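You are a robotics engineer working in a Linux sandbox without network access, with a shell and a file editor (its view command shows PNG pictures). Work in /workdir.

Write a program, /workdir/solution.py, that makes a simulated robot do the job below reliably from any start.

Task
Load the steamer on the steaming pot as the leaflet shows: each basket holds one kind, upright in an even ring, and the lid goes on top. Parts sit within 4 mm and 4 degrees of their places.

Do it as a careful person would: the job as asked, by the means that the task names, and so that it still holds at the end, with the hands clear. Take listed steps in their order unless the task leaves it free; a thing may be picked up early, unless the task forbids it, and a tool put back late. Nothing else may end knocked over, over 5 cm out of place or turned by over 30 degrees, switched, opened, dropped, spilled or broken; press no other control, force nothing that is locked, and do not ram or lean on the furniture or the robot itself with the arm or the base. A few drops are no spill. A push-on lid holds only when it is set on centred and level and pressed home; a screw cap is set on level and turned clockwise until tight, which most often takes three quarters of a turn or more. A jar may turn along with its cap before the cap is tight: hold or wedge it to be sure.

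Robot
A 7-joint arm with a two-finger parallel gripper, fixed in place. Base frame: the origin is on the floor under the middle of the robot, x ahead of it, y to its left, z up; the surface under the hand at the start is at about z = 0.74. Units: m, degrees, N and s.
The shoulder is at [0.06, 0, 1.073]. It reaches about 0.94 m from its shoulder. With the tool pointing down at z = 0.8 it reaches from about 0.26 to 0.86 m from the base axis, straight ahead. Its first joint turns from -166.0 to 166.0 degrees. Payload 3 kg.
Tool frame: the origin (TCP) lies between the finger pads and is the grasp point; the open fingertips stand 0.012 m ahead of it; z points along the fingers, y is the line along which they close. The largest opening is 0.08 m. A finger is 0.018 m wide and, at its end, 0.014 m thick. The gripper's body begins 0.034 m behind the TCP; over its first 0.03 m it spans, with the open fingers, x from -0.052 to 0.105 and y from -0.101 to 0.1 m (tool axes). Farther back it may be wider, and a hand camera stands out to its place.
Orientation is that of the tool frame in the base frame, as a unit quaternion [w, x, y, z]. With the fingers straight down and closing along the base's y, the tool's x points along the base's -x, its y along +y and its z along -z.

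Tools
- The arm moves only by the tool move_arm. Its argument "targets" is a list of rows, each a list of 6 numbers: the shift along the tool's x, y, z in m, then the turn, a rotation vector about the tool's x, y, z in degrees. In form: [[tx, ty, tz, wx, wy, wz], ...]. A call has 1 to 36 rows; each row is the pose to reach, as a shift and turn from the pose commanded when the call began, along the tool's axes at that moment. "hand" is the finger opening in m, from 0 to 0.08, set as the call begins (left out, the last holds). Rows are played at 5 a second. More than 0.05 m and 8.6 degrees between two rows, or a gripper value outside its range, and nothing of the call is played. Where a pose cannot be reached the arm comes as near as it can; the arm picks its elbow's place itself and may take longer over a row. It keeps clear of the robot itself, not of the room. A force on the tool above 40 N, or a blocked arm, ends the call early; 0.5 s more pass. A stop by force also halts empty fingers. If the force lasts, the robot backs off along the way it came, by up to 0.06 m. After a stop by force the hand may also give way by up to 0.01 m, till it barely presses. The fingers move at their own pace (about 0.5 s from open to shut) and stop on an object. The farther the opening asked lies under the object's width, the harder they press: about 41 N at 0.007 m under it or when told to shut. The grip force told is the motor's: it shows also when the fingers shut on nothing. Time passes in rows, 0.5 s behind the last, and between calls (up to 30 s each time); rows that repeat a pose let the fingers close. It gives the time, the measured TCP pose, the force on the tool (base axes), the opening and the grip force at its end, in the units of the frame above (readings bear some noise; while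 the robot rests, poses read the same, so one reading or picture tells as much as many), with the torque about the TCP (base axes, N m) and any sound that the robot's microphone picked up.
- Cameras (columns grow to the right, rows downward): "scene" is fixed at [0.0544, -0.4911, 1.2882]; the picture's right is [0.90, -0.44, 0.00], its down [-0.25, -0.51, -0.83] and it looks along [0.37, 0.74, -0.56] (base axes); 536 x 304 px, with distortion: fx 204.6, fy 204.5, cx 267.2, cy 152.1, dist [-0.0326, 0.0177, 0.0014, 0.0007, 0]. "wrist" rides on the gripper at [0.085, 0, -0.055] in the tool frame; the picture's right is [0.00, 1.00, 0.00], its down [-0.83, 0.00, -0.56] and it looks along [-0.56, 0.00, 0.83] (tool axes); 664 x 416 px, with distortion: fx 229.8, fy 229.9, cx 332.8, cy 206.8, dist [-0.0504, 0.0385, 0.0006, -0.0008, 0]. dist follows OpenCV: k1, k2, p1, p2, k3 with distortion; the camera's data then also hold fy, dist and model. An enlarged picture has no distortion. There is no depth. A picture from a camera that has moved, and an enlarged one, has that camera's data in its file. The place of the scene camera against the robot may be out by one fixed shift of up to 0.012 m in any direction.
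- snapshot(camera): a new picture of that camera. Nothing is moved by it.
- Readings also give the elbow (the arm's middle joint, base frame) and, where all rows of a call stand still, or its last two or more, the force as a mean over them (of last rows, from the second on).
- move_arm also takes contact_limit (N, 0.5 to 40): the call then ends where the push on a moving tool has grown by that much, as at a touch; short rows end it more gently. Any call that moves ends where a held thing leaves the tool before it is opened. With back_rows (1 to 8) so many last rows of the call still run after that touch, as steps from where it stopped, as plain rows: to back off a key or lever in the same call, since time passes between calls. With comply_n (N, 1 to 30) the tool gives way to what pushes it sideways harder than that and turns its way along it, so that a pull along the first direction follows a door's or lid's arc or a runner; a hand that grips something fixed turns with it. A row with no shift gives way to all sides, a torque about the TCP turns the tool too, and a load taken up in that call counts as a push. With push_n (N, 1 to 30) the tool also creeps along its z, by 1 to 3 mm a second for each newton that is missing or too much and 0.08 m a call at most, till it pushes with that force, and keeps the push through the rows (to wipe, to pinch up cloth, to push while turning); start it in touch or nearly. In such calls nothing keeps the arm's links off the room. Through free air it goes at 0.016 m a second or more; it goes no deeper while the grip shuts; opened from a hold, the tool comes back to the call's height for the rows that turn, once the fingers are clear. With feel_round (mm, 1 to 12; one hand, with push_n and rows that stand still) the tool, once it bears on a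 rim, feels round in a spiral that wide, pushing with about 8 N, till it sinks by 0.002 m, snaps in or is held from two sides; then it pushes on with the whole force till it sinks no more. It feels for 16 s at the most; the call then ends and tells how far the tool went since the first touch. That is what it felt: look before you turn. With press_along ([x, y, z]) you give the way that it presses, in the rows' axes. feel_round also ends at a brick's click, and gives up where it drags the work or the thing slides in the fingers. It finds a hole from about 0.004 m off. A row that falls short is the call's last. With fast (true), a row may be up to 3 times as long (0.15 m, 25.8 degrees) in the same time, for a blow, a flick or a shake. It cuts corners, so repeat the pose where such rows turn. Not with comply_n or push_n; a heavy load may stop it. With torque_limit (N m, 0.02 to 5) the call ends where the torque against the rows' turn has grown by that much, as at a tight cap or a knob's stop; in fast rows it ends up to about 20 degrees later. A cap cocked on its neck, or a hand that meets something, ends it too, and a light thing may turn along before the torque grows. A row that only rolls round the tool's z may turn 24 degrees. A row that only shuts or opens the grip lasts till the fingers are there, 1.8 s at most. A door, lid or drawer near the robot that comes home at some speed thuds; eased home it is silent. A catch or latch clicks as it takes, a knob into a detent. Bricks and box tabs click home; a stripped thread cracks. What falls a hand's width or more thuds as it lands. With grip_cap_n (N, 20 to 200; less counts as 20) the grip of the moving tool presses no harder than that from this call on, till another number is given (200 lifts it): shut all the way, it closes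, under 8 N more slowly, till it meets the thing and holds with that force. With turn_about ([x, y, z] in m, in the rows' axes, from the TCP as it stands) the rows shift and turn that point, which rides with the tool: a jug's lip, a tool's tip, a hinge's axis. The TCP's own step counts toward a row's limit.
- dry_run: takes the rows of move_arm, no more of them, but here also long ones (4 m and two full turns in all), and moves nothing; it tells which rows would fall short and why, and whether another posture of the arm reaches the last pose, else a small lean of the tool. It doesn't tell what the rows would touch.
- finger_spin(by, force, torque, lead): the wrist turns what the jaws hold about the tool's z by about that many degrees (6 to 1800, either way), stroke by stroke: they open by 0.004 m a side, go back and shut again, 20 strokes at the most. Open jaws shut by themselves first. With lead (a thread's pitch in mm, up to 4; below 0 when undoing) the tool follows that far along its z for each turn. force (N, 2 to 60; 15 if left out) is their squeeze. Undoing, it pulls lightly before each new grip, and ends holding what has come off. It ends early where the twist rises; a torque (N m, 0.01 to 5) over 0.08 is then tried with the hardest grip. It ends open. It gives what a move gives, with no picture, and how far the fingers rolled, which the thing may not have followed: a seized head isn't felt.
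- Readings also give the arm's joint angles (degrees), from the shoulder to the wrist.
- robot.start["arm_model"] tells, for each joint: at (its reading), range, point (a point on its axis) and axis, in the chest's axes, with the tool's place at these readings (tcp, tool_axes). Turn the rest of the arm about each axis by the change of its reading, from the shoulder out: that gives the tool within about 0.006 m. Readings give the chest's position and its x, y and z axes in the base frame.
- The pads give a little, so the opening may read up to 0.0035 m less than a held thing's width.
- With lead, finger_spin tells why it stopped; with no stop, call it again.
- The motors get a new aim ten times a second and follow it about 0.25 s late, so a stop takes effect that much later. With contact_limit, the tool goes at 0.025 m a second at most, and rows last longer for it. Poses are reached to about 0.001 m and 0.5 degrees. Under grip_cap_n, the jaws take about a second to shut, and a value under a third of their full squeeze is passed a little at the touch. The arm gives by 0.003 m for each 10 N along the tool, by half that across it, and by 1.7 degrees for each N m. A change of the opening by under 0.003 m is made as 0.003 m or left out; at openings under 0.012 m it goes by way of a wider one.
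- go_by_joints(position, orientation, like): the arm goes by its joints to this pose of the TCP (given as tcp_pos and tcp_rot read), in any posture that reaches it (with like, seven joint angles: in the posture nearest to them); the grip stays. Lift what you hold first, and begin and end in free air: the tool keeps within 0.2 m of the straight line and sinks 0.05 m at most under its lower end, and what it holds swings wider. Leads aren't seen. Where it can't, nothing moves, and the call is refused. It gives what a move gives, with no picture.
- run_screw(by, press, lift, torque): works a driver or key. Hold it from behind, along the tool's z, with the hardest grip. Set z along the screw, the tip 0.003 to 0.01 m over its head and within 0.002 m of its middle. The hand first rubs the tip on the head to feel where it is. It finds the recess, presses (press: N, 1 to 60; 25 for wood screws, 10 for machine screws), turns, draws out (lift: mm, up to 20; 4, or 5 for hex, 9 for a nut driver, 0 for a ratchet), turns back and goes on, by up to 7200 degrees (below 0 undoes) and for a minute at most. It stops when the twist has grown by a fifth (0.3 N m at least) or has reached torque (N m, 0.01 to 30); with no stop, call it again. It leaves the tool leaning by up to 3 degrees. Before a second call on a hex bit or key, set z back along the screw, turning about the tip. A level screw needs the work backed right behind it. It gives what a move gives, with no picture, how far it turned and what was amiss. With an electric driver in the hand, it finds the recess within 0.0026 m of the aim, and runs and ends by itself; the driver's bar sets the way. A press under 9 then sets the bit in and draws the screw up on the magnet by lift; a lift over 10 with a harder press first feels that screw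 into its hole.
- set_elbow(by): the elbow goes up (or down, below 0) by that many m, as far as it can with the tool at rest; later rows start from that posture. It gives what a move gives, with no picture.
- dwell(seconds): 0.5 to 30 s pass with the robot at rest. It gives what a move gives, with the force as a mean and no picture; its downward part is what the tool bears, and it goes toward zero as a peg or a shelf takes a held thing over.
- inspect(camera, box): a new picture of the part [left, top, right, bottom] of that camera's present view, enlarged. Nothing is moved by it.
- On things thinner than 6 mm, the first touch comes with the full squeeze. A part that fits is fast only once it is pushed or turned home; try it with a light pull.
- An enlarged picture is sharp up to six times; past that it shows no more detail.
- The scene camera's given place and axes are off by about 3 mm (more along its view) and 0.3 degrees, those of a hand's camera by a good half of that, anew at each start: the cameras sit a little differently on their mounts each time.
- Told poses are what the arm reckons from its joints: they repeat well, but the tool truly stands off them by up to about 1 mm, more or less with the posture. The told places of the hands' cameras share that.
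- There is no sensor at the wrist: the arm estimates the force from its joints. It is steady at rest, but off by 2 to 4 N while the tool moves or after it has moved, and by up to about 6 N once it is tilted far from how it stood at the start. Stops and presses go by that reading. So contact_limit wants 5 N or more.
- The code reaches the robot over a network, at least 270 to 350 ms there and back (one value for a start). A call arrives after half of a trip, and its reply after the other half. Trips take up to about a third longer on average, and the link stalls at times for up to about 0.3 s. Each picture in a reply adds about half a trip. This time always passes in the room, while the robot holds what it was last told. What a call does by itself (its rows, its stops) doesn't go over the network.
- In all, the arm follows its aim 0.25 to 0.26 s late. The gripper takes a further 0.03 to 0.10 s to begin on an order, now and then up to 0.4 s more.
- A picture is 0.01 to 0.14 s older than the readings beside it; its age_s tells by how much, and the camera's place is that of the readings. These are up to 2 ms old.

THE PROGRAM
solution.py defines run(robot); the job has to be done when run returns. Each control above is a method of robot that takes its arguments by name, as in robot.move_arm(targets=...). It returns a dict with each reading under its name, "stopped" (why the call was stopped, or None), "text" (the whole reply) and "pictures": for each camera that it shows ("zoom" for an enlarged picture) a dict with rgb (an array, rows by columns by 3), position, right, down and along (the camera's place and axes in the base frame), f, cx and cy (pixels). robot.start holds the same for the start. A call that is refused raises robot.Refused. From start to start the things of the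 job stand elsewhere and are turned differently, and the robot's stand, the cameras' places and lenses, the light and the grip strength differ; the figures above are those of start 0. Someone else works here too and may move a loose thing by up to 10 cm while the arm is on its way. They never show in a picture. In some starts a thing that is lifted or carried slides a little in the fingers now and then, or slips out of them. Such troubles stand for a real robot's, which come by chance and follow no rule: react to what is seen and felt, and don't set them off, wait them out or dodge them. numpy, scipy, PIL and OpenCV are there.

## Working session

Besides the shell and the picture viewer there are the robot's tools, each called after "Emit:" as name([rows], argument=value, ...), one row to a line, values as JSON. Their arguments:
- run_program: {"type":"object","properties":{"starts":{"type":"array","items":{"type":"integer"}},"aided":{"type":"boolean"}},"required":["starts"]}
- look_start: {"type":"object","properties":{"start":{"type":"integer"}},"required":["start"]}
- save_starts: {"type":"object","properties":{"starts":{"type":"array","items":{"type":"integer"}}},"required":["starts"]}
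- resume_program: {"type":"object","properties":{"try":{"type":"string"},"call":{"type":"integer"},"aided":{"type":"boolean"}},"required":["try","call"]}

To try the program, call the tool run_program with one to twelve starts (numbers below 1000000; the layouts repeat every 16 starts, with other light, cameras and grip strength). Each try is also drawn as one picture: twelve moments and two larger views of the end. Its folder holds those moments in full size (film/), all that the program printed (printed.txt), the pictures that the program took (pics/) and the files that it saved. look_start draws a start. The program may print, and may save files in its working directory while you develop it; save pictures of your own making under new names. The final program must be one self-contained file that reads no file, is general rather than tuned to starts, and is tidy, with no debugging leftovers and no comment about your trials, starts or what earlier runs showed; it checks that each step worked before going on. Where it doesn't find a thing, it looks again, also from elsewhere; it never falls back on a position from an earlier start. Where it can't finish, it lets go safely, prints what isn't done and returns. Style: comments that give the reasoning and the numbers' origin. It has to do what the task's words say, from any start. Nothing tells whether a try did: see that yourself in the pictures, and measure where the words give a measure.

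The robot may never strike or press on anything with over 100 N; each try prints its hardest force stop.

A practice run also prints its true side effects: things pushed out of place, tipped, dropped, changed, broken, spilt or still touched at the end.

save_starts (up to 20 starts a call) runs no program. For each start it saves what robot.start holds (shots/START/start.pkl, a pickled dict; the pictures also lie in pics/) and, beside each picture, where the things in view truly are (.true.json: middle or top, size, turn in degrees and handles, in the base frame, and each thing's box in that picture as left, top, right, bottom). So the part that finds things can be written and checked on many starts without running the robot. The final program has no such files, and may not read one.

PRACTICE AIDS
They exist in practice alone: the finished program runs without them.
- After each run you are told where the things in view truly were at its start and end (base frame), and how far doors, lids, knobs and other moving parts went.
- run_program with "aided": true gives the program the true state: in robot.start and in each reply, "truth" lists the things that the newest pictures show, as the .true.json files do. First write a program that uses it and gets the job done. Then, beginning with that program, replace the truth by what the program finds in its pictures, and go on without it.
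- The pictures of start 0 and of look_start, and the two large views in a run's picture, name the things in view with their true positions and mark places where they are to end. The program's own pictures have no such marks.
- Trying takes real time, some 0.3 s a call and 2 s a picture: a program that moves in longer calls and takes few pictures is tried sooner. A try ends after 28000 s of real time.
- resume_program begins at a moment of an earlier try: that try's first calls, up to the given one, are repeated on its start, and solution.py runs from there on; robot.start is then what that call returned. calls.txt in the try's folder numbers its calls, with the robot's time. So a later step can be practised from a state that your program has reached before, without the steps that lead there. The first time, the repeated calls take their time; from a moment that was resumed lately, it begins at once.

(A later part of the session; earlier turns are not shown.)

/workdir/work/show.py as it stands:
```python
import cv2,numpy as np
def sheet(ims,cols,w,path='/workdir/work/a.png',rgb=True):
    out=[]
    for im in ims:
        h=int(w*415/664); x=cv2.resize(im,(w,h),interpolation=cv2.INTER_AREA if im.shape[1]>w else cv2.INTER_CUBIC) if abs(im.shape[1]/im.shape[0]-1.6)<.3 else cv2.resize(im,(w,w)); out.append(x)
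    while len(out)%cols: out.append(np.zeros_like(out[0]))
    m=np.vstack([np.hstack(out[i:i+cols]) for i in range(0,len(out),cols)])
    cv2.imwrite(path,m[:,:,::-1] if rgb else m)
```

```bash
cd /workdir && ls runs runs/012_start2 | head -50; wc -l runs/012_start*/dev.txt; cut -c1-230 runs/012_start4/dev.txt | head -90
```

```text
runs:
002_start1
003_start1
004_start1
005_start1
006_start1
007_start4
007_start6
008_start1
010_start0
010_start1
010_start10
010_start14
010_start3
010_start5
010_start6
010_start9
011_start2
011_start4
012_start2
012_start4

runs/012_start2:
calls.txt
dev.txt
film
film.png
pics
printed.txt
solution.py
   431 runs/012_start2/dev.txt
  1271 runs/012_start4/dev.txt
  1702 total
  77.3 c43 p20 SURVEY h 739.7 mount [-1.  -0.9  2.6 -0.6  1.8 -0.4] pot [320.8 399.4 739.7] tilt 0.0 turn -46.6  | err [-0.2  0.4 -0.3] true tilt 0 yaw -46.0 
   l(-76,656)0.91 b(244,596)0.85 b(68,484)0.81 b(180,848)0.73 w(408,56)0.81 w(368,112)0.77 w(480,276)0.72 w(260,224)0.64 g(620,252)0.95 g(556,320)0.94 g(356,192)0.91 g(184,328)0.79 y(452,108)0.90 y(544,184)0.86 y(540,100)0.82 y(32
  89.1 c48 p22 measure white  [261.7 219.2 739.5] tilt 0.1 turn 0.0 ag 1.00  | err [ 0.7  0.2 -0.5] true tilt 0 yaw -43.0
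  93.9 c51 p23  confirm ag 1.00
  97.4 c53 p24  confirm ag 0.99
 100.8 c55 p24  took [262.1 218.8 757.4 129.9  -5.    0. ] open 56 gap 37.2 F 2.5 Fs [2.5] mid [ 0.8 -0.   3.4] J [61.8, 1.6, -7.9, 171.0, 39.0, 8.0, -114.7]
 110.7 c60 p24  let go [443.8 192.4 769.1 116.6  -5.    0. ] white  [444.9 192.  751.6] tilt 0.3 turn -13.4  | err [0.9 0.  1.6] true tilt 0 yaw -56.0
 121.3 c64 p26 measure basket [242.  593.4 739.7] tilt 0.6 turn -48.0 ag 0.97  | err [-0.7  0.4 -0.3] true tilt 0 yaw -48.0
 126.9 c67 p27  confirm ag 0.98
 130.4 c69 p28  confirm ag 0.95
 134.0 c71 p28  took [193.8 651.3 781.2  40.    0.4   0.4] open 30 gap 6.1 F 35.2 Fs [35.0] mid [  0.1 -76.6  17.2] J [88.1, 38.9, -10.8, 99.9, 11.4, 42.2, 31.0]
 137.1 c73 p29  held: mid [ -1.  -76.5  18.7] axis [ -0.6  -0.2 -57.3] basket [322.  398.9 819.4] tilt 0.4 turn -47.2 ag 0.87 F 35.5  | err [ 0.2 -0.9 -1.6] true tilt 1 yaw -46.0
 144.6 c78 p29  let go [268.8 455.6 835.3  41.9  -0.6  -0.2] basket [320.6 399.  791.9] tilt 0.1 turn -46.9  | err [-0.4 -1.  -0.1] true tilt 0 yaw -45.0
 152.2 c82 p31 measure basket [320.9 400.2 791.3] tilt 0.4 turn -45.4 ag 0.97  | err [-0.3  0.2 -0.7] true tilt 0 yaw -45.0
 152.2 c82 p31 STACKED [ 0.1  0.8 51.6] turn 1.2
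 160.6 c86 p33 measure basket [320.4 399.8 791.6] tilt 0.6 turn -45.4 ag 0.95  | err [-0.4  0.1 -0.4] true tilt 0 yaw -45.0
 160.6 c86 p33 RING 
 168.2 c90 p35 measure white  [480.5 275.3 749.9] tilt 0.1 turn 0.0 ag 1.00  | err [ 0.5  0.3 -0.1] true tilt 0 yaw -102.0
 172.8 c93 p36  confirm ag 1.00
 176.2 c95 p37  confirm ag 0.97
 176.2 c96 p37 stopped stopped in row 1: the held thing left the tool; the commande F 13.5 gap 0.0315
 180.1 c97 p37 SETBACK the white bun slipped out of the fingers ag 0.97
 236.4 c130 p51 SURVEY h 739.7 mount [-1.  -0.9  2.6 -0.6  1.8 -0.4] pot [320.8 399.4 739.7] tilt 0.0 turn -46.6  | err [-0.2  0.4 -0.3] true tilt 0 yaw -46.0 
   l(-76,656)0.90 b(80,484)0.81 b(180,844)0.60 w(444,192)0.81 w(408,56)0.80 w(368,112)0.77 w(480,276)0.73 g(620,252)0.92 g(556,320)0.92 g(356,192)0.91 g(184,324)0.75 y(452,108)0.90 y(544,184)0.85 y(316,140)0.81 y(540,100)0.74 y(67
 245.8 c134 p53 measure basket [320.6 399.8 791.5] tilt 0.4 turn -45.4 ag 0.96  | err [-0.4  0.  -0.5] true tilt 0 yaw -45.0
 245.8 c134 p53 RING 
 253.2 c138 p55 measure white  [479.9 275.8 749.8] tilt 0.2 turn 0.0 ag 0.99  | err [-0.1 -0.2 -0.2] true tilt 0 yaw -102.0
 256.6 c141 p56  confirm ag 1.00
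 259.9 c143 p57  confirm ag 1.00
 259.9 c144 p57 stopped stopped in row 1: the held thing left the tool; the commande F 1.7 gap 0.0371
 266.4 c147 p57  took [479.9 275.8 765.8  11.1   0.    0. ] open 56 gap 35.9 F 2.9 Fs [13.5, 1.7, 2.8] mid [ 0.6 -0.   2.3] J [55.3, 21.3, -19.9, 136.1, 17.0, 24.6, 10.0]
 269.8 c149 p58  held: mid [0.6 0.  2.5] axis [ -0.9  -0.2 -57.3] white  [361.6 399.5 855.1] tilt 0.9 turn -11.5 ag 0.88 F 2.7  | err [-0.2  0.5  0.1] true tilt 0 yaw -114.0
 277.4 c153 p58  let go [362.2 399.6 821.7  -0.3   0.    0. ] white  [361.5 399.  805. ] tilt 1.0 turn -11.8  | err [-0.3  0.1  1. ] true tilt 0 yaw -114.0
 285.1 c157 p60 measure basket [320.8 399.7 791.7] tilt 0.7 turn -45.4 ag 0.93  | err [-0.4 -0.  -0.3] true tilt 0 yaw -45.0
 285.1 c157 p60 RING [ 6.6 -4.   6.3] t64
 292.0 c161 p62 measure white  [361.7 399.3 803.5] tilt 0.2 turn 0.0 ag 0.61  | err [-0.3  0.3 -0.5] true tilt 0 yaw -114.0
 307.7 c165 p63  confirm ag 0.64
 311.2 c166 p63  confirm ag 0.64
 314.1 c168 p63  took [360.8 399.4 819.4 174.9  10.    0. ] open 48 gap 37.2 F 1.6 Fs [2.1] mid [0.8 0.  1.1] J [70.2, 11.1, -15.2, 141.3, -15.3, 23.9, -105.7]
 315.3 c170 p64  held: mid [ 0.7 -0.   0.4] axis [  9.8   0.2 -56.4] white  [353.9 399.  854.9] tilt 0.4 turn 5.0 ag 0.84 F 1.2  | err [ 0.9 -0.1 -0.1] true tilt 1 yaw -109.0
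 322.8 c174 p64  let go [361.  399.5 819.4 179.7  10.    0. ] white  [362.7 399.5 805. ] tilt 0.3 turn 5.0  | err [0.7 0.4 1. ] true tilt 0 yaw -109.0
 330.1 c178 p66 measure basket [320.5 399.7 791.5] tilt 0.5 turn -45.4 ag 0.97  | err [-0.4 -0.1 -0.5] true tilt 0 yaw -45.0
 330.1 c178 p66 RING [ 0.6 -0.4 -0.1] t0
 339.2 c183 p68 measure white  [444.7 192.5 749.7] tilt 0.1 turn 0.0 ag 1.00  | err [ 0.7  0.4 -0.3] true tilt 0 yaw -56.0
 342.7 c186 p69  confirm ag 1.00
 346.1 c188 p70  confirm ag 0.96
 347.9 c190 p70 stopped stopped in row 1: the held thing left the tool; the commande F 2.9 gap 0.0371
 350.5 c191 p70  took [444.7 192.4 765.7 -25.6   0.    0. ] open 56 gap 37.1 F 2.5 Fs [3.6] mid [-0.3 -0.   2. ] J [58.9, 14.3, -28.3, 149.5, 21.6, 19.2, 36.5]
 355.9 c193 p71  held: mid [-3.2 -0.   4.3] axis [ 13.8  -3.8 -55.5] white  [320.6 446.1 852.3] tilt 14.5 turn 115.2 ag 0.76 F 3.2  | err [ 0.6  2.2 -2.2] true tilt 0 yaw 59.0
 366.8 c198 p71  let go [271.3 602.1 761.6  70.7  15.    0. ] white  [271.  603.7 741.4] tilt 3.9 turn 96.0  | err [2.1 5.6 1.4] true tilt 0 yaw 42.0
 373.9 c203 p73 measure white  [270.3 598.7 740. ] tilt 0.1 turn 96.0 ag 1.00  | err [ 0.2  0.7 -0. ] true tilt 0 yaw 42.0
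 377.6 c206 p74  confirm ag 1.00
 381.0 c208 p75  confirm ag 1.00
 384.5 c210 p75  took [270.2 598.7 756.  -10.3   0.    0. ] open 56 gap 37.7 F 2.3 Fs [2.3] mid [0.5 0.  1.2] J [77.2, 37.0, -6.8, 107.6, 7.2, 35.7, 76.0]
 389.5 c212 p76  held: mid [-2.4 -0.   3.3] axis [ 11.7  -2.6 -56. ] white  [320.5 446.  853.1] tilt 12.5 turn 195.4 ag 0.74 F 1.8  | err [ 0.2  1.6 -2.3] true tilt 0 yaw 141.0
 400.2 c217 p76  let go [271.4 602.3 760.1  70.7  10.    0. ] white  [271.3 605.  742.1] tilt 3.1 turn 176.7  | err [1.9 4.3 2.1] true tilt 0 yaw 120.0
 405.7 c221 p78 measure white  [269.9 600.2 739.9] tilt 0.1 turn 176.7 ag 1.00  | err [-0.1  0.2 -0.1] true tilt 0 yaw 120.0
 408.8 c224 p79  confirm ag 1.00
 412.3 c226 p80  confirm ag 1.00
 415.8 c228 p80  took [269.9 600.2 755.9  -8.    0.    0. ] open 56 gap 37.2 F 2.2 Fs [2.9] mid [ 0.4 -0.   1.8] J [81.2, 37.5, -10.8, 107.2, 10.8, 36.4, 72.0]
 420.9 c230 p81  held: mid [-2.5  0.1  3.8] axis [ 11.9  -2.1 -56. ] white  [321.6 446.1 852. ] tilt 12.1 turn 274.3 ag 0.74 F 2.5  | err [ 0.3  1.8 -2.3] true tilt 1 yaw -142.0
 431.7 c235 p81  let go [271.5 602.3 760.6  70.7  10.    0. ] white  [271.  604.4 741.5] tilt 2.9 turn 255.8  | err [1.4 4.7 1.5] true tilt 0 yaw -164.0
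 437.2 c239 p83 measure white  [269.6 599.6 739.9] tilt 0.1 turn 255.8 ag 1.00  | err [-0.4  0.6 -0.1] true tilt 0 yaw -164.0
 440.5 c242 p84  confirm ag 1.00
 443.9 c244 p85  confirm ag 0.98
 443.9 c245 p85 stopped stopped in row 1: the held thing left the tool; the commande F 3.1 gap 0.0362
 447.6 c246 p85  took [269.6 599.6 755.9  -8.3   0.    0. ] open 56 gap 36.2 F 3.5 Fs [3.1] mid [0.  0.  1.8] J [85.3, 38.2, -15.1, 106.8, 15.9, 37.2, 68.9]
 452.6 c248 p86  held: mid [0.  0.  1.8] axis [  0.5  -0.3 -57.3] white  [320.9 440.7 854.9] tilt 0.5 turn 353.4 ag 0.72 F 3.6  | err [-0.  -0.4 -0.1] true tilt 0 yaw -66.0
 460.2 c252 p86  let go [320.9 440.8 820.9  89.5   0.    0. ] white  [320.4 441.4 805.2] tilt 0.9 turn 353.9  | err [-0.5  0.2  1.2] true tilt 0 yaw -66.0
 468.0 c256 p88 measure basket [321.  400.3 791.9] tilt 0.6 turn -45.4 ag 0.96  | err [-0.2  0.1 -0.1] true tilt 0 yaw -45.0
 468.0 c256 p88 RING [-0.4 -0.5  0.5] t0 [-2.4  2.7  0.9] t25
 477.9 c260 p90 measure white  [362.6 399.3 803.9] tilt 0.2 turn 0.0 ag 0.58  | err [ 0.6  0.3 -0.1] true tilt 0 yaw -109.0
 486.7 c263 p91  confirm ag 1.00
 490.1 c265 p92  confirm ag 0.91
 490.1 c266 p92 stopped stopped in row 1: the held thing left the tool; the commande F 2.3 gap 0.0364
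 493.8 c267 p92  took [362.1 399.3 819.8  -1.7  -5.    0. ] open 48 gap 36.4 F 1.6 Fs [2.3] mid [0.1 0.  1.1] J [72.8, 11.6, -18.3, 140.2, -1.1, 25.7, 57.8]
 495.0 c269 p93  held: mid [ 0.1 -0.   1.3] axis [ -5.5   0.4 -57. ] white  [358.  399.9 855. ] tilt 0.8 turn 1.5 ag 0.97 F 1.6  | err [0.2 0.  0. ] true tilt 0 yaw -107.0
 502.3 c273 p93  let go [361.9 399.9 820.8  -0.6  -5.    0. ] white  [361.6 400.3 804.4] tilt 0.6 turn 1.5  | err [0.7 0.4 0.4] true tilt 0 yaw -107.0
 510.3 c277 p95 measure basket [320.8 399.9 791.7] tilt 0.5 turn -45.4 ag 0.92  | err [-0.4  0.1 -0.3] true tilt 0 yaw -45.0
 510.3 c277 p95 RING [-0.4  0.   0.1] t0 [ 6.7 -3.   6.7] t67
 517.5 c281 p97 measure white  [361.4 400.1 803.9] tilt 0.2 turn 0.0 ag 0.62  | err [ 0.5  0.1 -0.1] true tilt 0 yaw -107.0
 526.3 c284 p98  confirm ag 1.00
 529.7 c286 p99  confirm ag 0.92
 529.7 c287 p99 stopped stopped in row 1: the held thing left the tool; the commande F 1.9 gap 0.0367
 534.2 c290 p99 stopped stopped in row 1: the held thing left the tool; the commande F 3.1 gap 0.0355
 536.7 c291 p99  took [361.  400.1 819.9   1.4  -5.    0. ] open 48 gap 35.5 F 2.7 Fs [1.9, 2.9] mid [-0.3  0.   2.8] J [81.5, 12.0, -26.5, 140.3, 3.5, 25.9, 50.9]
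 537.9 c293 p100  held: mid [-0.4 -0.   2.9] axis [ -5.9   0.5 -57. ] white  [357.5 399.9 855.3] tilt 1.0 turn -1.8 ag 0.94 F 2.5  | err [-0.2 -0.  -0.7] true tilt 0 yaw -109.0
 545.0 c297 p100  let go [361.1 399.7 822.3  -0.3  -5.    0. ] white  [361.1 399.6 805.6] tilt 1.1 turn -2.2  | err [0.3 0.8 1.5] true tilt 0 yaw -109.0
 552.7 c301 p102 measure basket [320.9 399.7 791.6] tilt 0.7 turn -45.4 ag 0.93  | err [-0.3 -0.  -0.4] true tilt 0 yaw -45.0
 552.7 c301 p102 RING [-0.3 -0.   0.4] t0 [ 6.5 -3.4  6.1] t64
```

```bash
cd /workdir && cat work/h.py work/pv.py; sed -n 1,12p runs/012_start4/calls.txt | cut -c1-250
```

```text
import sys,pickle,time,glob,os; sys.path.insert(0,'/workdir/work')
from show import sheet
for _f in sorted(glob.glob('/workdir/src/p*.py')): exec(compile(open(_f).read(),_f,'exec'))
np.set_printoptions(precision=2,suppress=True,linewidth=200)
KIND={k:v for k,v in [('steaming pot',POT),('bamboo basket',BASKET),('white bun',WHITE),('round green dumpling',GREEN),('open yellow dumpling',YELLOW)]}
def load(s,run='010'):
    log,things=pickle.load(open('/workdir/runs/%s_start%s/log.pkl'%(run,s),'rb'))
    for l in log: l['P']=Picture(l['pic'],l['pose'])
    f=np.vstack([l['P'].colours.reshape(-1,3) for l in log if l['tag']=='survey']); d=f[:,2]-f[:,1]
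    cast=np.median(f[d>0.65*np.percentile(d,95)],0)[1:]-TABLE_HUE
    for l in log: l['P'].colours[...,1:]-=cast.astype(np.float32)
    return log,list(things.values())
def truth_thing(t):
    k=KIND.get(t['name'],LID); return Thing(k,np.array(t['centre'])-k.height/2*UP,UP.copy(),t['yaw'])
def draw(rgb,P,t,col=(255,0,0)):
    im=np.ascontiguousarray(rgb).copy()
    for r,h,_ in t.kind.rims:
        for p in P.project(t.circle(r,h,90)[0]): cv2.circle(im,tuple(int(round(v)) for v in p),1,col,-1)
    for piece in t.kind.outline:
        pts=P.project(np.vstack([t.circle(r,h,36)[0] for r,h in piece])); cv2.polylines(im,[cv2.convexHull((pts*16).astype(np.int32))],True,col,1,cv2.LINE_AA,4)
    if t.kind.outline: cv2.line(im,*[tuple(int(v) for v in P.project(t.at(h))) for h in (0,t.kind.height)],(0,0,255),1)
    return im
STARTS=[0,1,3,5,6,9,10,14]
import sys,cv2,glob,numpy as np
def pics(run):
    f=sorted(glob.glob('/workdir/runs/%s/pics/*.png'%run),key=lambda x:int(x.split('/')[-1].split('_')[0]))
    return [x for x in f if not x.split('/')[-1].startswith('000')]
def fitin(im,w,h):
    s=min(w/im.shape[1],h/im.shape[0]); x=cv2.resize(im,None,fx=s,fy=s,interpolation=cv2.INTER_AREA); o=np.zeros((h,w,3),np.uint8); x=x[:h,:w]; o[:x.shape[0],:x.shape[1]]=x; return o
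def grid(ims,cols=3,w=480,h=400,path='/workdir/work/a.png'):
    ims=[fitin(i,w,h) for i in ims]
    while len(ims)%cols: ims.append(np.zeros_like(ims[0]))
    cv2.imwrite(path,np.vstack([np.hstack(ims[i:i+cols]) for i in range(0,len(ims),cols)]))
if __name__=='__main__':
    ims=[]
    for a in sys.argv[1:]:
        run,ns=a.split(':'); P=pics(run)
        ims+=[cv2.imread(P[int(n)-1]) for n in ns.split(',')]
    print([i.shape for i in ims]); grid(ims)
1 1.1 s move_arm
2 2.5 s move_arm
3 5.2 s go_by_joints
4 5.5 s snapshot
5 7.7 s go_by_joints
6 8.1 s snapshot
7 11.1 s go_by_joints
8 11.4 s snapshot
9 13.5 s go_by_joints
10 13.9 s snapshot
11 16.8 s go_by_joints
12 17.1 s snapshot
```

```bash
cd /workdir && sed -n 92,99p runs/012_start4/calls.txt; grep -h "stopped" runs/012_start*/dev.txt runs/011_start*/dev.txt | awk '{print $(NF-2), $NF}' | sort -n | awk '{printf "%s/%s ", $1, $2*1000}'; echo; grep -h -o "Fs \[[^]]*\]" runs/012_start*/dev.txt | tr '\n' ' '
```

```text
92 172.8 s move_arm
93 173.1 s inspect
94 176.2 s move_arm
95 176.6 s inspect
96 178.4 s move_arm
97 180.1 s move_arm
98 181.2 s move_arm
99 182.4 s move_arm
0.0/31.3 0.0/33.6 0.0/33.7 0.0/33.7 0.0/33.7 0.0/34.5 0.0],/0 got/640 one/830 one/960 short/540 short/540 short/540 short/540 short/540 short/540 short/540 short/540 short/540 short/540 short/540 short/540 short/640 short/640 short/640 short/640 short/990 short/990 the/0 the/0 the/0 the/0 0.1/32.5 0.1/33.7 0.1/33.9 0.1/34 0.1/34.2 0.3/33.7 0.3/33.7 0.5/31.6 0.6/33.9 1.0/34.2 1.0/34.5 1.0/34.8 1.0/35.2 1.0,/0 1.0,/0 1.1/34.2 1.2/33.9 1.2/34.2 1.2/34.2 1.3/33.6 1.3/34 1.3/34.2 1.4/34.2 1.4/34.2 1.7/32.5 1.7/33.7 1.7/37.1 1.8/34.2 1.8/34.2 1.8/37.1 1.9/33.3 1.9/33.3 1.9/34.2 1.9/36.7 2.0/33 2.0/33.7 2.0/34.2 2.1/32.3 2.1/33 2.1/33.3 2.1/33.5 2.1/33.8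 2.1/34.2 2.2/33.3 2.2/33.3 2.2/33.5 2.2/33.7 2.2/33.8 2.2/34 2.3/33.5 2.3/33.7 2.3/33.7 2.3/33.7 2.3/33.7 2.3/33.7 2.3/33.8 2.3/33.8 2.3/34 2.3/34 2.3/34 2.3/34.2 2.3/36.4 2.4/33.7 2.4/33.8 2.4/34 2.4/34 2.4/34 2.5/33.7 2.5/33.7 2.6/32 2.6/32.1 2.6/33 2.6/33.3 2.6/33.5 2.6/33.7 2.6/33.8 2.7/33.3 2.7/33.3 2.8/32.1 2.8/33.3 2.8/33.7 2.8/33.8 2.9/33.3 2.9/37.1 3.0/32.1 3.0/33 3.0/36.9 3.1/33.2 3.1/33.8 3.1/35.5 3.1/36.2 3.6/32.3 3.7/32 4.6/32 4.8/32 4.9/32 11.7/29.3 11.8/29.3 13.5/31.5 15.4/27.4 
Fs [2.0, 2.3] Fs [23.6] Fs [23.9] Fs [2.9] Fs [2.5] Fs [2.2] Fs [3.0] Fs [2.6] Fs [2.8] Fs [4.2] Fs [3.7] Fs [23.8] Fs [2.0, 2.9] Fs [7.8, 1.4, 23.2, 2.6] Fs [1.9, 3.5] Fs [1.2, 3.2] Fs [2.0, 3.4] Fs [1.5, 4.1] Fs [2.5] Fs [0.6, 3.1] Fs [11.8, 1.7, 2.8] Fs [7.5, 1.9, 3.2] Fs [5.6, 0.2, 1.2, 3.0] Fs [1.0, 3.2] Fs [2.3] Fs [1.3, 2.4] Fs [11.7, 1.3, 2.6] Fs [0.8, 2.4] Fs [1.5, 8.6] Fs [1.4, 2.4] Fs [6.2, 1.0, 1.9, 3.4] Fs [1.9, 2.5] Fs [1.7, 2.7] Fs [13.6, 0.2, 0.6, 2.0, 3.7, 1.8, 17.5, 4.0] Fs [1.9, 3.3] Fs [3.9] Fs [1.1, 3.1] Fs [2.5] Fs [35.0] Fs [13.5, 1.7, 2.8] Fs [2.1] Fs [3.6] Fs [2.3] Fs [2.9] Fs [3.1] Fs [2.3] Fs [1.9, 2.9] Fs [1.8, 2.8] Fs [1.9, 2.7] Fs [1.6, 2.8] Fs [2.4] Fs [3.0] Fs [2.6] Fs [3.2] Fs [34.8] Fs [1.5, 2.6] Fs [2.3] Fs [2.4] Fs [9.0, 1.7, 2.6] Fs [4.9] Fs [1.3, 2.7] Fs [1.5, 2.5] Fs [2.4] Fs [2.3] Fs [2.3] Fs [1.3, 3.0] Fs [1.7, 3.1] Fs [2.7] Fs [2.4] Fs [2.3] Fs [2.3] Fs [2.4] Fs [2.1] Fs [2.2] Fs [2.9] Fs [2.4] Fs [2.3] Fs [2.3] Fs [3.1] Fs [1.7, 3.3] Fs [2.3] Fs [2.5] Fs [2.2] Fs [1.3, 2.9] Fs [2.3] Fs [2.1] Fs [2.3] Fs [1.7, 3.3] Fs [2.6] Fs [2.8] Fs [2.7] Fs [2.7] Fs [2.6] Fs [2.4] Fs [2.1] Fs [2.6] Fs [2.1] Fs [2.6] Fs [0.8, 2.2] Fs [1.6, 2.9] Fs [2.2] Fs [2.5] Fs [2.0, 3.4] Fs [2.0, 2.6] Fs [3.1] Fs [2.6] Fs [2.3] Fs [2.4] Fs [2.7] Fs [1.9, 2.6] Fs [2.3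] Fs [2.2] Fs [2.0, 3.4] Fs [3.0] Fs [0.7, 1.9, 3.6] Fs [1.1, 2.6] Fs [1.4, 2.5] Fs [1.8, 2.7] Fs [2.1] Fs [1.6, 3.3] Fs [3.4] Fs [0.3, 3.7] Fs [1.0, 1.7, 3.1] Fs [1.9, 2.2] Fs [1.4, 2.1] Fs [1.6, 2.8] Fs [1.0, 1.9, 2.8] Fs [1.5, 2.9] Fs [1.6, 3.1] Fs [2.7] Fs [2.1] Fs [2.2] Fs [1.6, 2.8] Fs [2.8] Fs [3.4] Fs [2.7] Fs [1.7, 2.7] Fs [1.6, 2.7] Fs [2.2] Fs [2.4] Fs [2.0, 3.0] Fs [2.4] Fs [1.9, 3.1] Fs [8.1] Fs [2.5] Fs [1.6, 3.4] Fs [4.6, 2.2] Fs [3.4] Fs [2.4] Fs [3.3] Fs [1.7, 3.1] Fs [1.7, 2.8] Fs [4.8, 1.9, 3.7] Fs [1.7, 2.7] Fs [2.9] Fs [2.3] Fs [2.1] Fs [2.8] Fs [1.8, 3.1] Fs [1.5, 3.1] Fs [1.9, 3.3] Fs [2.6] Fs [1.9, 3.4] Fs [1.4, 2.9] Fs [1.0, 2.6] Fs [3.2] Fs [1.8, 3.1] Fs [2.0, 3.6] Fs [2.1] Fs [2.3] Fs [2.2] Fs [0.3, 15.4] Fs [1.0, 2.1] Fs [1.3, 2.1] Fs [2.9] Fs [1.0, 2.6] Fs [0.8, 1.3, 0.4, 3.0] 
```

```bash
cd /workdir && cat > solution.py <<'E'
def run(robot):
    def show(tag, r): print(tag, r['time'], round(r['finger_gap']*1e3,1), r['grip_force'], (r['stopped'] or '')[:200])
    Z=[[0.0]*6]
    show('start', robot.start)
    r=robot.move_arm(targets=Z, hand=0.037); show('close', r); print(r['text'])
    for i in range(3): show(' dwell', robot.dwell(seconds=0.5))
    for i in range(8):
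        show('open', robot.move_arm(targets=Z, hand=0.056))
        show('close', robot.move_arm(targets=Z, hand=0.037))
        show(' dwell', robot.dwell(seconds=0.5))
    for i in range(8):
        show('open', robot.move_arm(targets=Z, hand=0.056))
        show('pre', robot.move_arm(targets=Z, hand=0.044))
        show('close', robot.move_arm(targets=Z, hand=0.037))
        show(' dwell', robot.dwell(seconds=0.5))
E
```

```text
(no output)
```

Emit:
resume_program(try="012_start4", call=95, aided=true)

```text
start 4: the program ran to its end; ended at 256 s after 60 calls; force stops 0; side effects: st bun0 is still touched; picture: runs/013_start4/film.png
truly, at the start (base frame, m): steaming pot middle [0.321, 0.399, 0.77], turned -46.0 degrees; bamboo basket middle [0.243, 0.593, 0.768], turned -48.0 degrees; white bun middle [0.48, 0.275, 0.766], turned -102.0 degrees; white bun middle [0.41, 0.057, 0.756], turned -23.0 degrees; white bun middle [0.261, 0.219, 0.756], turned -43.0 degrees; white bun middle [0.37, 0.112, 0.756], turned -57.0 degrees; bamboo basket middle [0.181, 0.852, 0.768], turned 25.0 degrees; round green dumpling middle [0.62, 0.252, 0.764], turned 94.0 degrees; round green dumpling middle [0.556, 0.318, 0.764], turned 80.0 degrees; round green dumpling middle [0.358, 0.192, 0.764], turned -138.0 degrees; round green dumpling middle [0.182, 0.324, 0.754], turned -52.0 degrees; bamboo basket middle [0.075, 0.482, 0.768], turned 34.0 degrees; open yellow dumpling middle [0.673, 0.434, 0.755], turned 30.0 degrees; open yellow dumpling middle [0.452, 0.108, 0.765], turned -50.0 degrees; open yellow dumpling middle [0.543, 0.184, 0.765], turned 170.0 degrees; open yellow dumpling middle [0.313, 0.141, 0.755], turned 67.0 degrees
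truly, at the end (base frame, m): steaming pot middle [0.321, 0.399, 0.77], turned -46.0 degrees; bamboo basket middle [0.321, 0.4, 0.82], turned -45.0 degrees; white bun middle [0.48, 0.275, 0.766], turned -102.0 degrees; white bun middle [0.444, 0.192, 0.766], turned -56.0 degrees; bamboo basket middle [0.181, 0.852, 0.768], turned 25.0 degrees; round green dumpling middle [0.62, 0.252, 0.764], turned 94.0 degrees; round green dumpling middle [0.556, 0.318, 0.764], turned 80.0 degrees; round green dumpling middle [0.182, 0.324, 0.754], turned -52.0 degrees; bamboo basket middle [0.075, 0.482, 0.768], turned 34.0 degrees; open yellow dumpling middle [0.673, 0.434, 0.755], turned 30.0 degrees; open yellow dumpling middle [0.452, 0.108, 0.765], turned -50.0 degrees; open yellow dumpling middle [0.543, 0.184, 0.765], turned 170.0 degrees; open yellow dumpling middle [0.54, 0.098, 0.765], turned -117.0 degrees; bamboo lid middle [-0.083, 0.658, 0.769], turned 20.0 degrees; square board middle [0.491, 0.23, 0.745], turned -45.0 degrees; long sleeve middle [0.786, 0.098, 0.803], turned -45.0 degrees
, 133.8, 23.6, 19.3, 26.5]
elbow: [0.2148, 0.162, 1.3099]
joints allow a turn about the tool's z of: [120.0, -300.0]
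chest position: [-0.0002, -0.0001, 1.0729]
chest axes: [[1.0, 0.0, 0.0], [0.0, 1.0, 0.0], [0.0, 0.0, 1.0]]
stopped in row 1: the held thing left the tool; the commanded pose is now the measured one
 dwell 179.8 37.1 1.0 
 dwell 181.2 37.2 1.0 
 dwell 182.6 37.2 1.5 
open 183.8 56.3 0.1 
close 185.3 36.7 1.7 stopped in row 1: the held thing left the tool; the commanded pose is now the measured one
 dwell 186.6 36.7 1.6 
open 188.1 55.8 0.0 
close 189.4 37.2 1.3 
 dwell 190.8 37.2 1.7 
open 192.1 56.3 0.0 
close 193.6 36.9 1.4 stopped in row 1: the held thing left the tool; the commanded pose is now the measured one
 dwell 195.0 36.9 1.8 
open 196.1 55.9 0.1 
close 197.4 37.4 1.8 
 dwell 198.7 37.4 1.3 
open 200.0 56.4 0.2 
close 201.5 36.7 2.1 stopped in row 1: the held thing left the tool; the commanded pose is now the measured one
 dwell 202.8 36.7 2.0 
open 204.0 55.8 0.1 
close 205.3 37.2 1.2 
 dwell 206.7 37.2 1.3 
open 207.8 56.3 0.1 
close 209.2 36.7 1.9 stopped in row 1: the held thing left the tool; the commanded pose is now the measured one
 dwell 210.6 36.7 2.2 
open 211.6 55.8 0.1 
close 212.8 37.2 1.4 
 dwell 214.2 37.2 2.1 
open 215.5 56.3 0.0 
pre 216.7 44.2 0.0 
close 218.2 36.6 1.9 stopped in row 1: the held thing left the tool; the commanded pose is now the measured one
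 dwell 219.6 36.6 2.2 
open 220.8 55.6 0.1 
pre 222.3 43.5 0.0 
close 223.8 37.1 2.1 stopped in row 1: the held thing left the tool; the commanded pose is now the measured one
 dwell 225.2 37.1 1.7 
open 226.5 56.1 0.1 
pre 227.8 44.0 0.0 
close 229.2 34.8 3.7 stopped in row 1: the held thing left the tool; the commanded pose is now the measured one
 dwell 230.5 37.2 0.0 
open 231.6 55.8 0.0 
pre 232.9 43.7 0.1 
close 234.1 37.2 1.8 
 dwell 235.5 37.2 2.1 
open 236.7 56.3 0.1 
pre 237.9 44.2 0.0 
close 239.4 36.4 1.9 stopped in row 1: the held thing left the tool; the commanded pose is now the measured one
 dwell 240.7 36.4 1.7 
open 241.9 56.4 0.0 
pre 243.2 44.4 0.1 
close 244.6 36.7 1.5 stopped in row 1: the held thing left the tool; the commanded pose is now the measured one
 dwell 246.0 36.7 1.8 
open 247.2 55.8 0.1 
pre 248.4 43.7 0.2 
close 249.5 37.2 1.6 
 dwell 250.9 37.2 1.7 
open 252.1 56.3 0.0 
pre 253.4 44.2 0.1 
close 254.8 36.6 2.5 stopped in row 1: the held thing left the tool; the commanded pose is now the measured one
 dwell 256.2 36.7 1.9
```

```bash
cd /workdir && cat > solution.py <<'E'
def run(robot):
    f=open('dev.txt','w')
    Z=[[0.0]*6]
    def s(r): return '%.1f/%.1f%s'%(r['finger_gap']*1e3,r['grip_force'],'S' if r['stopped'] else '')
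    robot.move_arm(targets=[[0,0,-0.03,0,0,0],[0,0,-0.06,0,0,0]])
    sign=1
    for name,a,b,kw in (('19',.056,.037,{}),('7',.044,.037,{}),('3.2',.0402,.037,{}),('19cap',.056,.037,dict(grip_cap_n=20))):
        out=[];op=[]
        for i in range(30):
            op.append(s(robot.move_arm(targets=Z, hand=a,**kw)))
            sign=-sign
            t0=robot.move_arm(targets=[[0,0,sign*0.002,0,0,0]], hand=b,**kw)
            out.append(s(t0))
        print(name,'close',' '.join(out),'\n   open',' '.join(op),file=f)
E
```

```text
(no output)
```

Emit:
resume_program(try="012_start4", call=95, aided=false)

```text
start 4: the program ran to its end; ended at 499 s after 241 calls; force stops 0; side effects: none; picture: runs/014_start4/film.png
truly, at the start (base frame, m): steaming pot middle [0.321, 0.399, 0.77], turned -46.0 degrees; bamboo basket middle [0.243, 0.593, 0.768], turned -48.0 degrees; white bun middle [0.48, 0.275, 0.766], turned -102.0 degrees; white bun middle [0.41, 0.057, 0.756], turned -23.0 degrees; white bun middle [0.261, 0.219, 0.756], turned -43.0 degrees; white bun middle [0.37, 0.112, 0.756], turned -57.0 degrees; bamboo basket middle [0.181, 0.852, 0.768], turned 25.0 degrees; round green dumpling middle [0.62, 0.252, 0.764], turned 94.0 degrees; round green dumpling middle [0.556, 0.318, 0.764], turned 80.0 degrees; round green dumpling middle [0.358, 0.192, 0.764], turned -138.0 degrees; round green dumpling middle [0.182, 0.324, 0.754], turned -52.0 degrees; bamboo basket middle [0.075, 0.482, 0.768], turned 34.0 degrees; open yellow dumpling middle [0.673, 0.434, 0.755], turned 30.0 degrees; open yellow dumpling middle [0.452, 0.108, 0.765], turned -50.0 degrees; open yellow dumpling middle [0.543, 0.184, 0.765], turned 170.0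 degrees; open yellow dumpling middle [0.313, 0.141, 0.755], turned 67.0 degrees
truly, at the end (base frame, m): steaming pot middle [0.321, 0.399, 0.77], turned -46.0 degrees; bamboo basket middle [0.321, 0.4, 0.82], turned -45.0 degrees; white bun middle [0.48, 0.275, 0.766], turned -102.0 degrees; white bun middle [0.41, 0.057, 0.756], turned -23.0 degrees; white bun middle [0.444, 0.192, 0.766], turned -56.0 degrees; white bun middle [0.37, 0.112, 0.756], turned -57.0 degrees; bamboo basket middle [0.181, 0.852, 0.768], turned 25.0 degrees; round green dumpling middle [0.62, 0.252, 0.764], turned 94.0 degrees; round green dumpling middle [0.556, 0.318, 0.764], turned 80.0 degrees; round green dumpling middle [0.358, 0.192, 0.764], turned -138.0 degrees; round green dumpling middle [0.182, 0.324, 0.754], turned -52.0 degrees; bamboo basket middle [0.075, 0.482, 0.768], turned 34.0 degrees; open yellow dumpling middle [0.673, 0.434, 0.755], turned 30.0 degrees; open yellow dumpling middle [0.452, 0.108, 0.765], turned -50.0 degrees; open yellow dumpling middle [0.543, 0.184, 0.765], turned 170.0 degrees; open yellow dumpling middle [0.54, 0.098, 0.765], turned -117.0 degrees
```

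```bash
cd /workdir && cat runs/014_start4/dev.txt; head -3 runs/013_start4/printed.txt; tail -n 8 runs/014_start4/calls.txt
```

```text
19 close 37.1/0.2 37.1/0.0 37.1/0.1 37.1/0.1 37.1/0.0 37.1/0.1 37.1/0.2 37.1/0.0 37.1/0.1 37.1/0.1 37.1/0.1 37.1/0.0 37.1/0.1 37.1/0.1 37.1/0.0 37.1/0.1 37.1/0.1 37.1/0.0 37.1/0.1 37.1/0.0 37.1/0.2 37.1/0.0 37.1/0.0 37.1/0.0 37.1/0.0 37.1/0.0 37.1/0.1 37.1/0.2 37.1/0.1 37.1/0.1 
   open 56.1/0.0 56.1/0.1 56.1/0.1 56.1/0.0 56.1/0.1 56.1/0.1 56.1/0.0 56.1/0.0 56.1/0.1 56.1/0.0 56.1/0.1 56.1/0.0 56.1/0.0 56.1/0.1 56.1/0.1 56.1/0.0 56.1/0.1 56.1/0.0 56.1/0.1 56.1/0.1 56.1/0.0 56.1/0.0 56.1/0.1 56.1/0.0 56.1/0.1 56.1/0.0 56.1/0.0 56.1/0.0 56.1/0.0 56.1/0.1
7 close 37.1/0.0 37.1/0.1 37.1/0.0 37.1/0.0 37.1/0.0 37.1/0.0 37.1/0.1 37.1/0.0 37.1/0.1 37.1/0.1 37.1/0.0 37.1/0.0 37.1/0.0 37.1/0.1 37.1/0.1 37.1/0.1 37.1/0.1 37.1/0.0 37.1/0.1 37.1/0.2 37.1/0.1 37.1/0.1 37.1/0.1 37.1/0.0 37.1/0.1 37.1/0.0 37.1/0.1 37.1/0.1 37.1/0.0 37.1/0.0 
   open 44.0/0.0 44.0/0.1 44.0/0.0 44.0/0.1 44.0/0.1 44.0/0.0 44.0/0.2 44.0/0.1 44.0/0.0 44.0/0.1 44.0/0.1 44.0/0.0 44.0/0.1 44.0/0.0 44.0/0.1 44.0/0.2 44.0/0.1 44.0/0.0 44.0/0.1 44.0/0.1 44.0/0.1 44.0/0.0 44.0/0.1 44.0/0.0 44.0/0.0 44.0/0.0 44.0/0.0 44.0/0.1 44.0/0.0 44.0/0.0
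3.2 close 37.1/0.1 37.1/0.1 37.1/0.0 37.1/0.1 37.1/0.0 37.1/0.1 37.1/0.0 37.1/0.0 37.1/0.0 37.1/0.1 37.1/0.0 37.1/0.1 37.1/0.1 37.1/0.1 37.1/0.0 37.1/0.0 37.1/0.0 37.1/0.0 37.1/0.0 37.1/0.0 37.1/0.1 37.1/0.1 37.1/0.1 37.1/0.2 37.1/0.0 37.1/0.0 37.1/0.0 37.1/0.0 37.1/0.0 37.1/0.2 
   open 40.1/0.0 40.1/0.1 40.1/0.1 40.1/0.0 40.1/0.1 40.1/0.0 40.1/0.1 40.1/0.1 40.1/0.1 40.1/0.0 40.1/0.0 40.1/0.1 40.1/0.0 40.1/0.0 40.1/0.1 40.1/0.1 40.1/0.0 40.1/0.0 40.1/0.1 40.1/0.1 40.1/0.0 40.1/0.1 40.1/0.0 40.1/0.0 40.1/0.0 40.1/0.1 40.1/0.1 40.1/0.1 40.1/0.1 40.1/0.0
19cap close 37.1/0.1 41.1/0.1 41.1/0.0 37.2/0.1 41.3/0.0 36.6/0.0 36.6/0.0 36.6/0.0 36.6/0.1 40.6/0.2 40.6/0.0 36.6/0.1 40.6/0.1 36.7/0.0 36.7/0.1 41.0/0.1 36.9/0.0 36.9/0.0 37.2/0.1 37.2/0.1 41.3/0.0 37.2/0.2 37.2/0.1 41.3/0.2 41.3/0.0 37.4/0.0 37.4/0.0 37.4/0.2 36.7/0.1 36.7/0.0 
   open 56.1/0.1 56.1/0.2 56.3/0.0 56.3/0.0 56.3/0.1 56.3/0.2 55.6/0.2 55.6/0.1 55.6/0.1 55.6/0.0 55.6/0.1 55.6/0.1 55.6/0.0 55.8/0.0 55.8/0.0 55.8/0.0 55.9/0.0 55.9/0.2 55.9/0.1 56.3/0.0 56.3/0.1 56.3/0.2 56.3/0.1 56.3/0.0 56.3/0.1 56.3/0.1 56.4/0.1 56.4/0.0 56.4/0.1 55.8/0.0
start 176.6 56.1 0.0 
close 178.4 33.2 2.7 stopped in row 1: the held thing left the tool; the commanded pose is now the measured one
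time: 178.4
329 488.6 s move_arm
330 490.1 s move_arm
331 491.4 s move_arm
332 492.9 s move_arm
333 494.1 s move_arm
334 495.7 s move_arm
335 497.0 s move_arm
336 498.5 s move_arm
```

```bash
cd /workdir && cat > solution.py <<'E'
def run(robot):
    f=open('dev.txt','w')
    Z=[[0.0]*6]
    def s(r): return '%.1f/%.1f%s'%(r['finger_gap']*1e3,r['grip_force'],'S' if r['stopped'] else '')
    T=lambda n:[[0,0,0.0002*((i+1)%2),0,0,0] for i in range(n)]
    for name,a,b,rows,kw in (('moving2',.056,.037,T(2),{}),('zero4',.056,.037,Z*4,{}),('step3.2',.0402,.037,Z,{}),('moving2 step3.2',.0402,.037,T(2),{}),('36',.056,.036,Z,{}),('35',.056,.035,Z,{}),('cap',.056,.037,Z,dict(grip_cap_n=20)),('capmoving',.056,.037,T(4),dict(grip_cap_n=20))):
        out=[]
        for i in range(10):
            if a<.05: robot.move_arm(targets=Z, hand=.05,**kw)
            o=robot.move_arm(targets=Z, hand=a,**kw)
            t0=robot.move_arm(targets=rows, hand=b,**kw)
            out.append(('' if a>.05 else s(o)+'>')+s(t0)+'>'+s(robot.dwell(seconds=.5)))
        print(name,':','  '.join(out),file=f)
    robot.move_arm(targets=Z, hand=.056)
E
```

```text
(no output)
```

Emit:
resume_program(try="012_start4", call=95, aided=false)

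```text
start 4: the program ran to its end; ended at 536 s after 261 calls; force stops 0; side effects: none; picture: runs/015_start4/film.png
truly, at the start (base frame, m): steaming pot middle [0.321, 0.399, 0.77], turned -46.0 degrees; bamboo basket middle [0.243, 0.593, 0.768], turned -48.0 degrees; white bun middle [0.48, 0.275, 0.766], turned -102.0 degrees; white bun middle [0.41, 0.057, 0.756], turned -23.0 degrees; white bun middle [0.261, 0.219, 0.756], turned -43.0 degrees; white bun middle [0.37, 0.112, 0.756], turned -57.0 degrees; bamboo basket middle [0.181, 0.852, 0.768], turned 25.0 degrees; round green dumpling middle [0.62, 0.252, 0.764], turned 94.0 degrees; round green dumpling middle [0.556, 0.318, 0.764], turned 80.0 degrees; round green dumpling middle [0.358, 0.192, 0.764], turned -138.0 degrees; round green dumpling middle [0.182, 0.324, 0.754], turned -52.0 degrees; bamboo basket middle [0.075, 0.482, 0.768], turned 34.0 degrees; open yellow dumpling middle [0.673, 0.434, 0.755], turned 30.0 degrees; open yellow dumpling middle [0.452, 0.108, 0.765], turned -50.0 degrees; open yellow dumpling middle [0.543, 0.184, 0.765], turned 170.0 degrees; open yellow dumpling middle [0.313, 0.141, 0.755], turned 67.0 degrees
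truly, at the end (base frame, m): steaming pot middle [0.321, 0.399, 0.77], turned -46.0 degrees; bamboo basket middle [0.321, 0.4, 0.82], turned -45.0 degrees; white bun middle [0.48, 0.275, 0.766], turned -103.0 degrees; white bun middle [0.444, 0.192, 0.766], turned -56.0 degrees; bamboo basket middle [0.181, 0.852, 0.768], turned 25.0 degrees; round green dumpling middle [0.62, 0.252, 0.764], turned 94.0 degrees; round green dumpling middle [0.556, 0.318, 0.764], turned 80.0 degrees; round green dumpling middle [0.182, 0.324, 0.754], turned -52.0 degrees; bamboo basket middle [0.075, 0.482, 0.768], turned 34.0 degrees; open yellow dumpling middle [0.673, 0.434, 0.755], turned 30.0 degrees; open yellow dumpling middle [0.452, 0.108, 0.765], turned -50.0 degrees; open yellow dumpling middle [0.543, 0.184, 0.765], turned 170.0 degrees; open yellow dumpling middle [0.54, 0.098, 0.765], turned -117.0 degrees; bamboo lid middle [-0.083, 0.658, 0.769], turned 20.0 degrees; square board middle [0.491, 0.23, 0.745], turned -45.0 degrees; long sleeve middle [0.786, 0.098, 0.803], turned -45.0 degrees
```

```bash
cd /workdir && cat $(ls -d runs/0*_start4 | tail -1)/dev.txt
```

```text
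moving2 : 31.5/13.6S>36.7/0.0  36.7/1.7S>36.7/1.9  37.2/1.6>37.2/1.7  36.9/2.4S>36.9/2.1  37.4/1.3>37.4/2.2  36.7/1.6S>36.7/2.1  37.2/2.0>37.2/1.3  36.7/1.6S>36.7/1.6  37.2/2.0S>37.2/2.0  36.9/1.9S>36.9/1.8
zero4 : 37.4/1.8>37.4/1.2  37.1/1.8S>37.1/1.7  37.6/2.2>37.6/2.0  36.9/1.9S>37.1/2.0  37.4/1.8>37.4/1.7  36.9/2.0S>36.9/1.8  37.4/1.7>37.4/2.8  37.1/2.5S>37.1/1.4  37.4/1.3>37.4/1.3  37.1/1.6S>37.1/1.9
step3.2 : 40.1/0.3>36.7/2.2S>36.7/2.8  40.6/0.0>37.2/1.4S>37.2/1.3  40.3/0.4>36.0/2.5S>36.0/2.6  40.1/0.5>37.2/0.1S>36.7/0.6  40.1/0.3>35.9/2.5S>35.9/2.7  39.9/0.5>36.6/2.2S>36.6/2.3  40.6/0.0>37.1/2.1S>37.1/1.5  40.1/0.1>35.9/2.7S>35.9/2.9  39.9/0.0>36.6/1.7S>36.6/2.7  40.6/0.1>37.1/1.6S>37.1/1.5
moving2 step3.2 : 40.1/0.2>35.9/2.2S>36.0/2.8  39.9/0.5>36.6/1.7S>36.6/2.2  40.6/0.0>37.1/1.8S>37.1/1.8  40.1/0.3>35.9/3.1S>35.9/2.6  39.9/0.1>36.6/2.2S>36.6/2.4  40.6/0.0>37.1/1.3S>37.1/1.7  40.1/0.1>35.9/2.5S>35.9/2.3  39.9/0.6>36.6/2.3S>36.6/2.1  40.6/0.0>37.1/2.0S>37.1/2.1  40.1/0.6>35.9/2.6S>36.0/2.6
36 : 36.6/2.3>36.6/2.1  36.2/2.5>36.2/2.3  35.5/3.1S>35.7/2.6  36.4/2.8>36.4/2.2  35.0/3.5S>35.0/3.3  35.5/2.6S>35.5/2.7  36.4/2.2>36.4/2.4  35.5/0.0S>36.2/2.0  36.0/2.3>36.0/2.0  36.6/1.8>36.6/2.2
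35 : 34.2/4.5S>34.2/3.8  34.7/3.4S>34.7/3.4  35.4/2.6>35.5/2.8  34.5/3.7S>34.5/3.3  34.2/4.3S>34.2/4.2  35.4/2.3S>35.4/2.6  34.3/3.8S>34.3/3.7  34.8/2.8S>34.8/3.4  35.5/2.5>35.5/2.3  35.4/2.4>35.4/3.0
cap : 37.1/1.3>37.1/1.8  37.4/1.2>37.4/1.2  36.4/1.5S>36.4/2.2  36.4/2.0S>36.4/1.4  36.4/2.2S>36.4/1.6  36.4/2.6S>36.4/2.2  36.4/1.3S>36.4/1.6  36.4/2.2S>36.4/2.2  37.1/1.4>37.1/1.8  34.7/4.2S>37.2/1.5
capmoving : 36.4/1.7S>36.4/2.0  37.1/1.4S>37.1/2.0  34.7/4.1S>37.4/0.2  37.1/2.1S>37.1/1.4  37.4/1.1>37.4/1.5  36.4/1.6S>36.4/2.1  36.4/1.8S>36.4/2.3  36.4/1.8S>36.4/1.7  36.4/1.3S>36.4/1.5  37.1/1.6S>37.1/1.7
```

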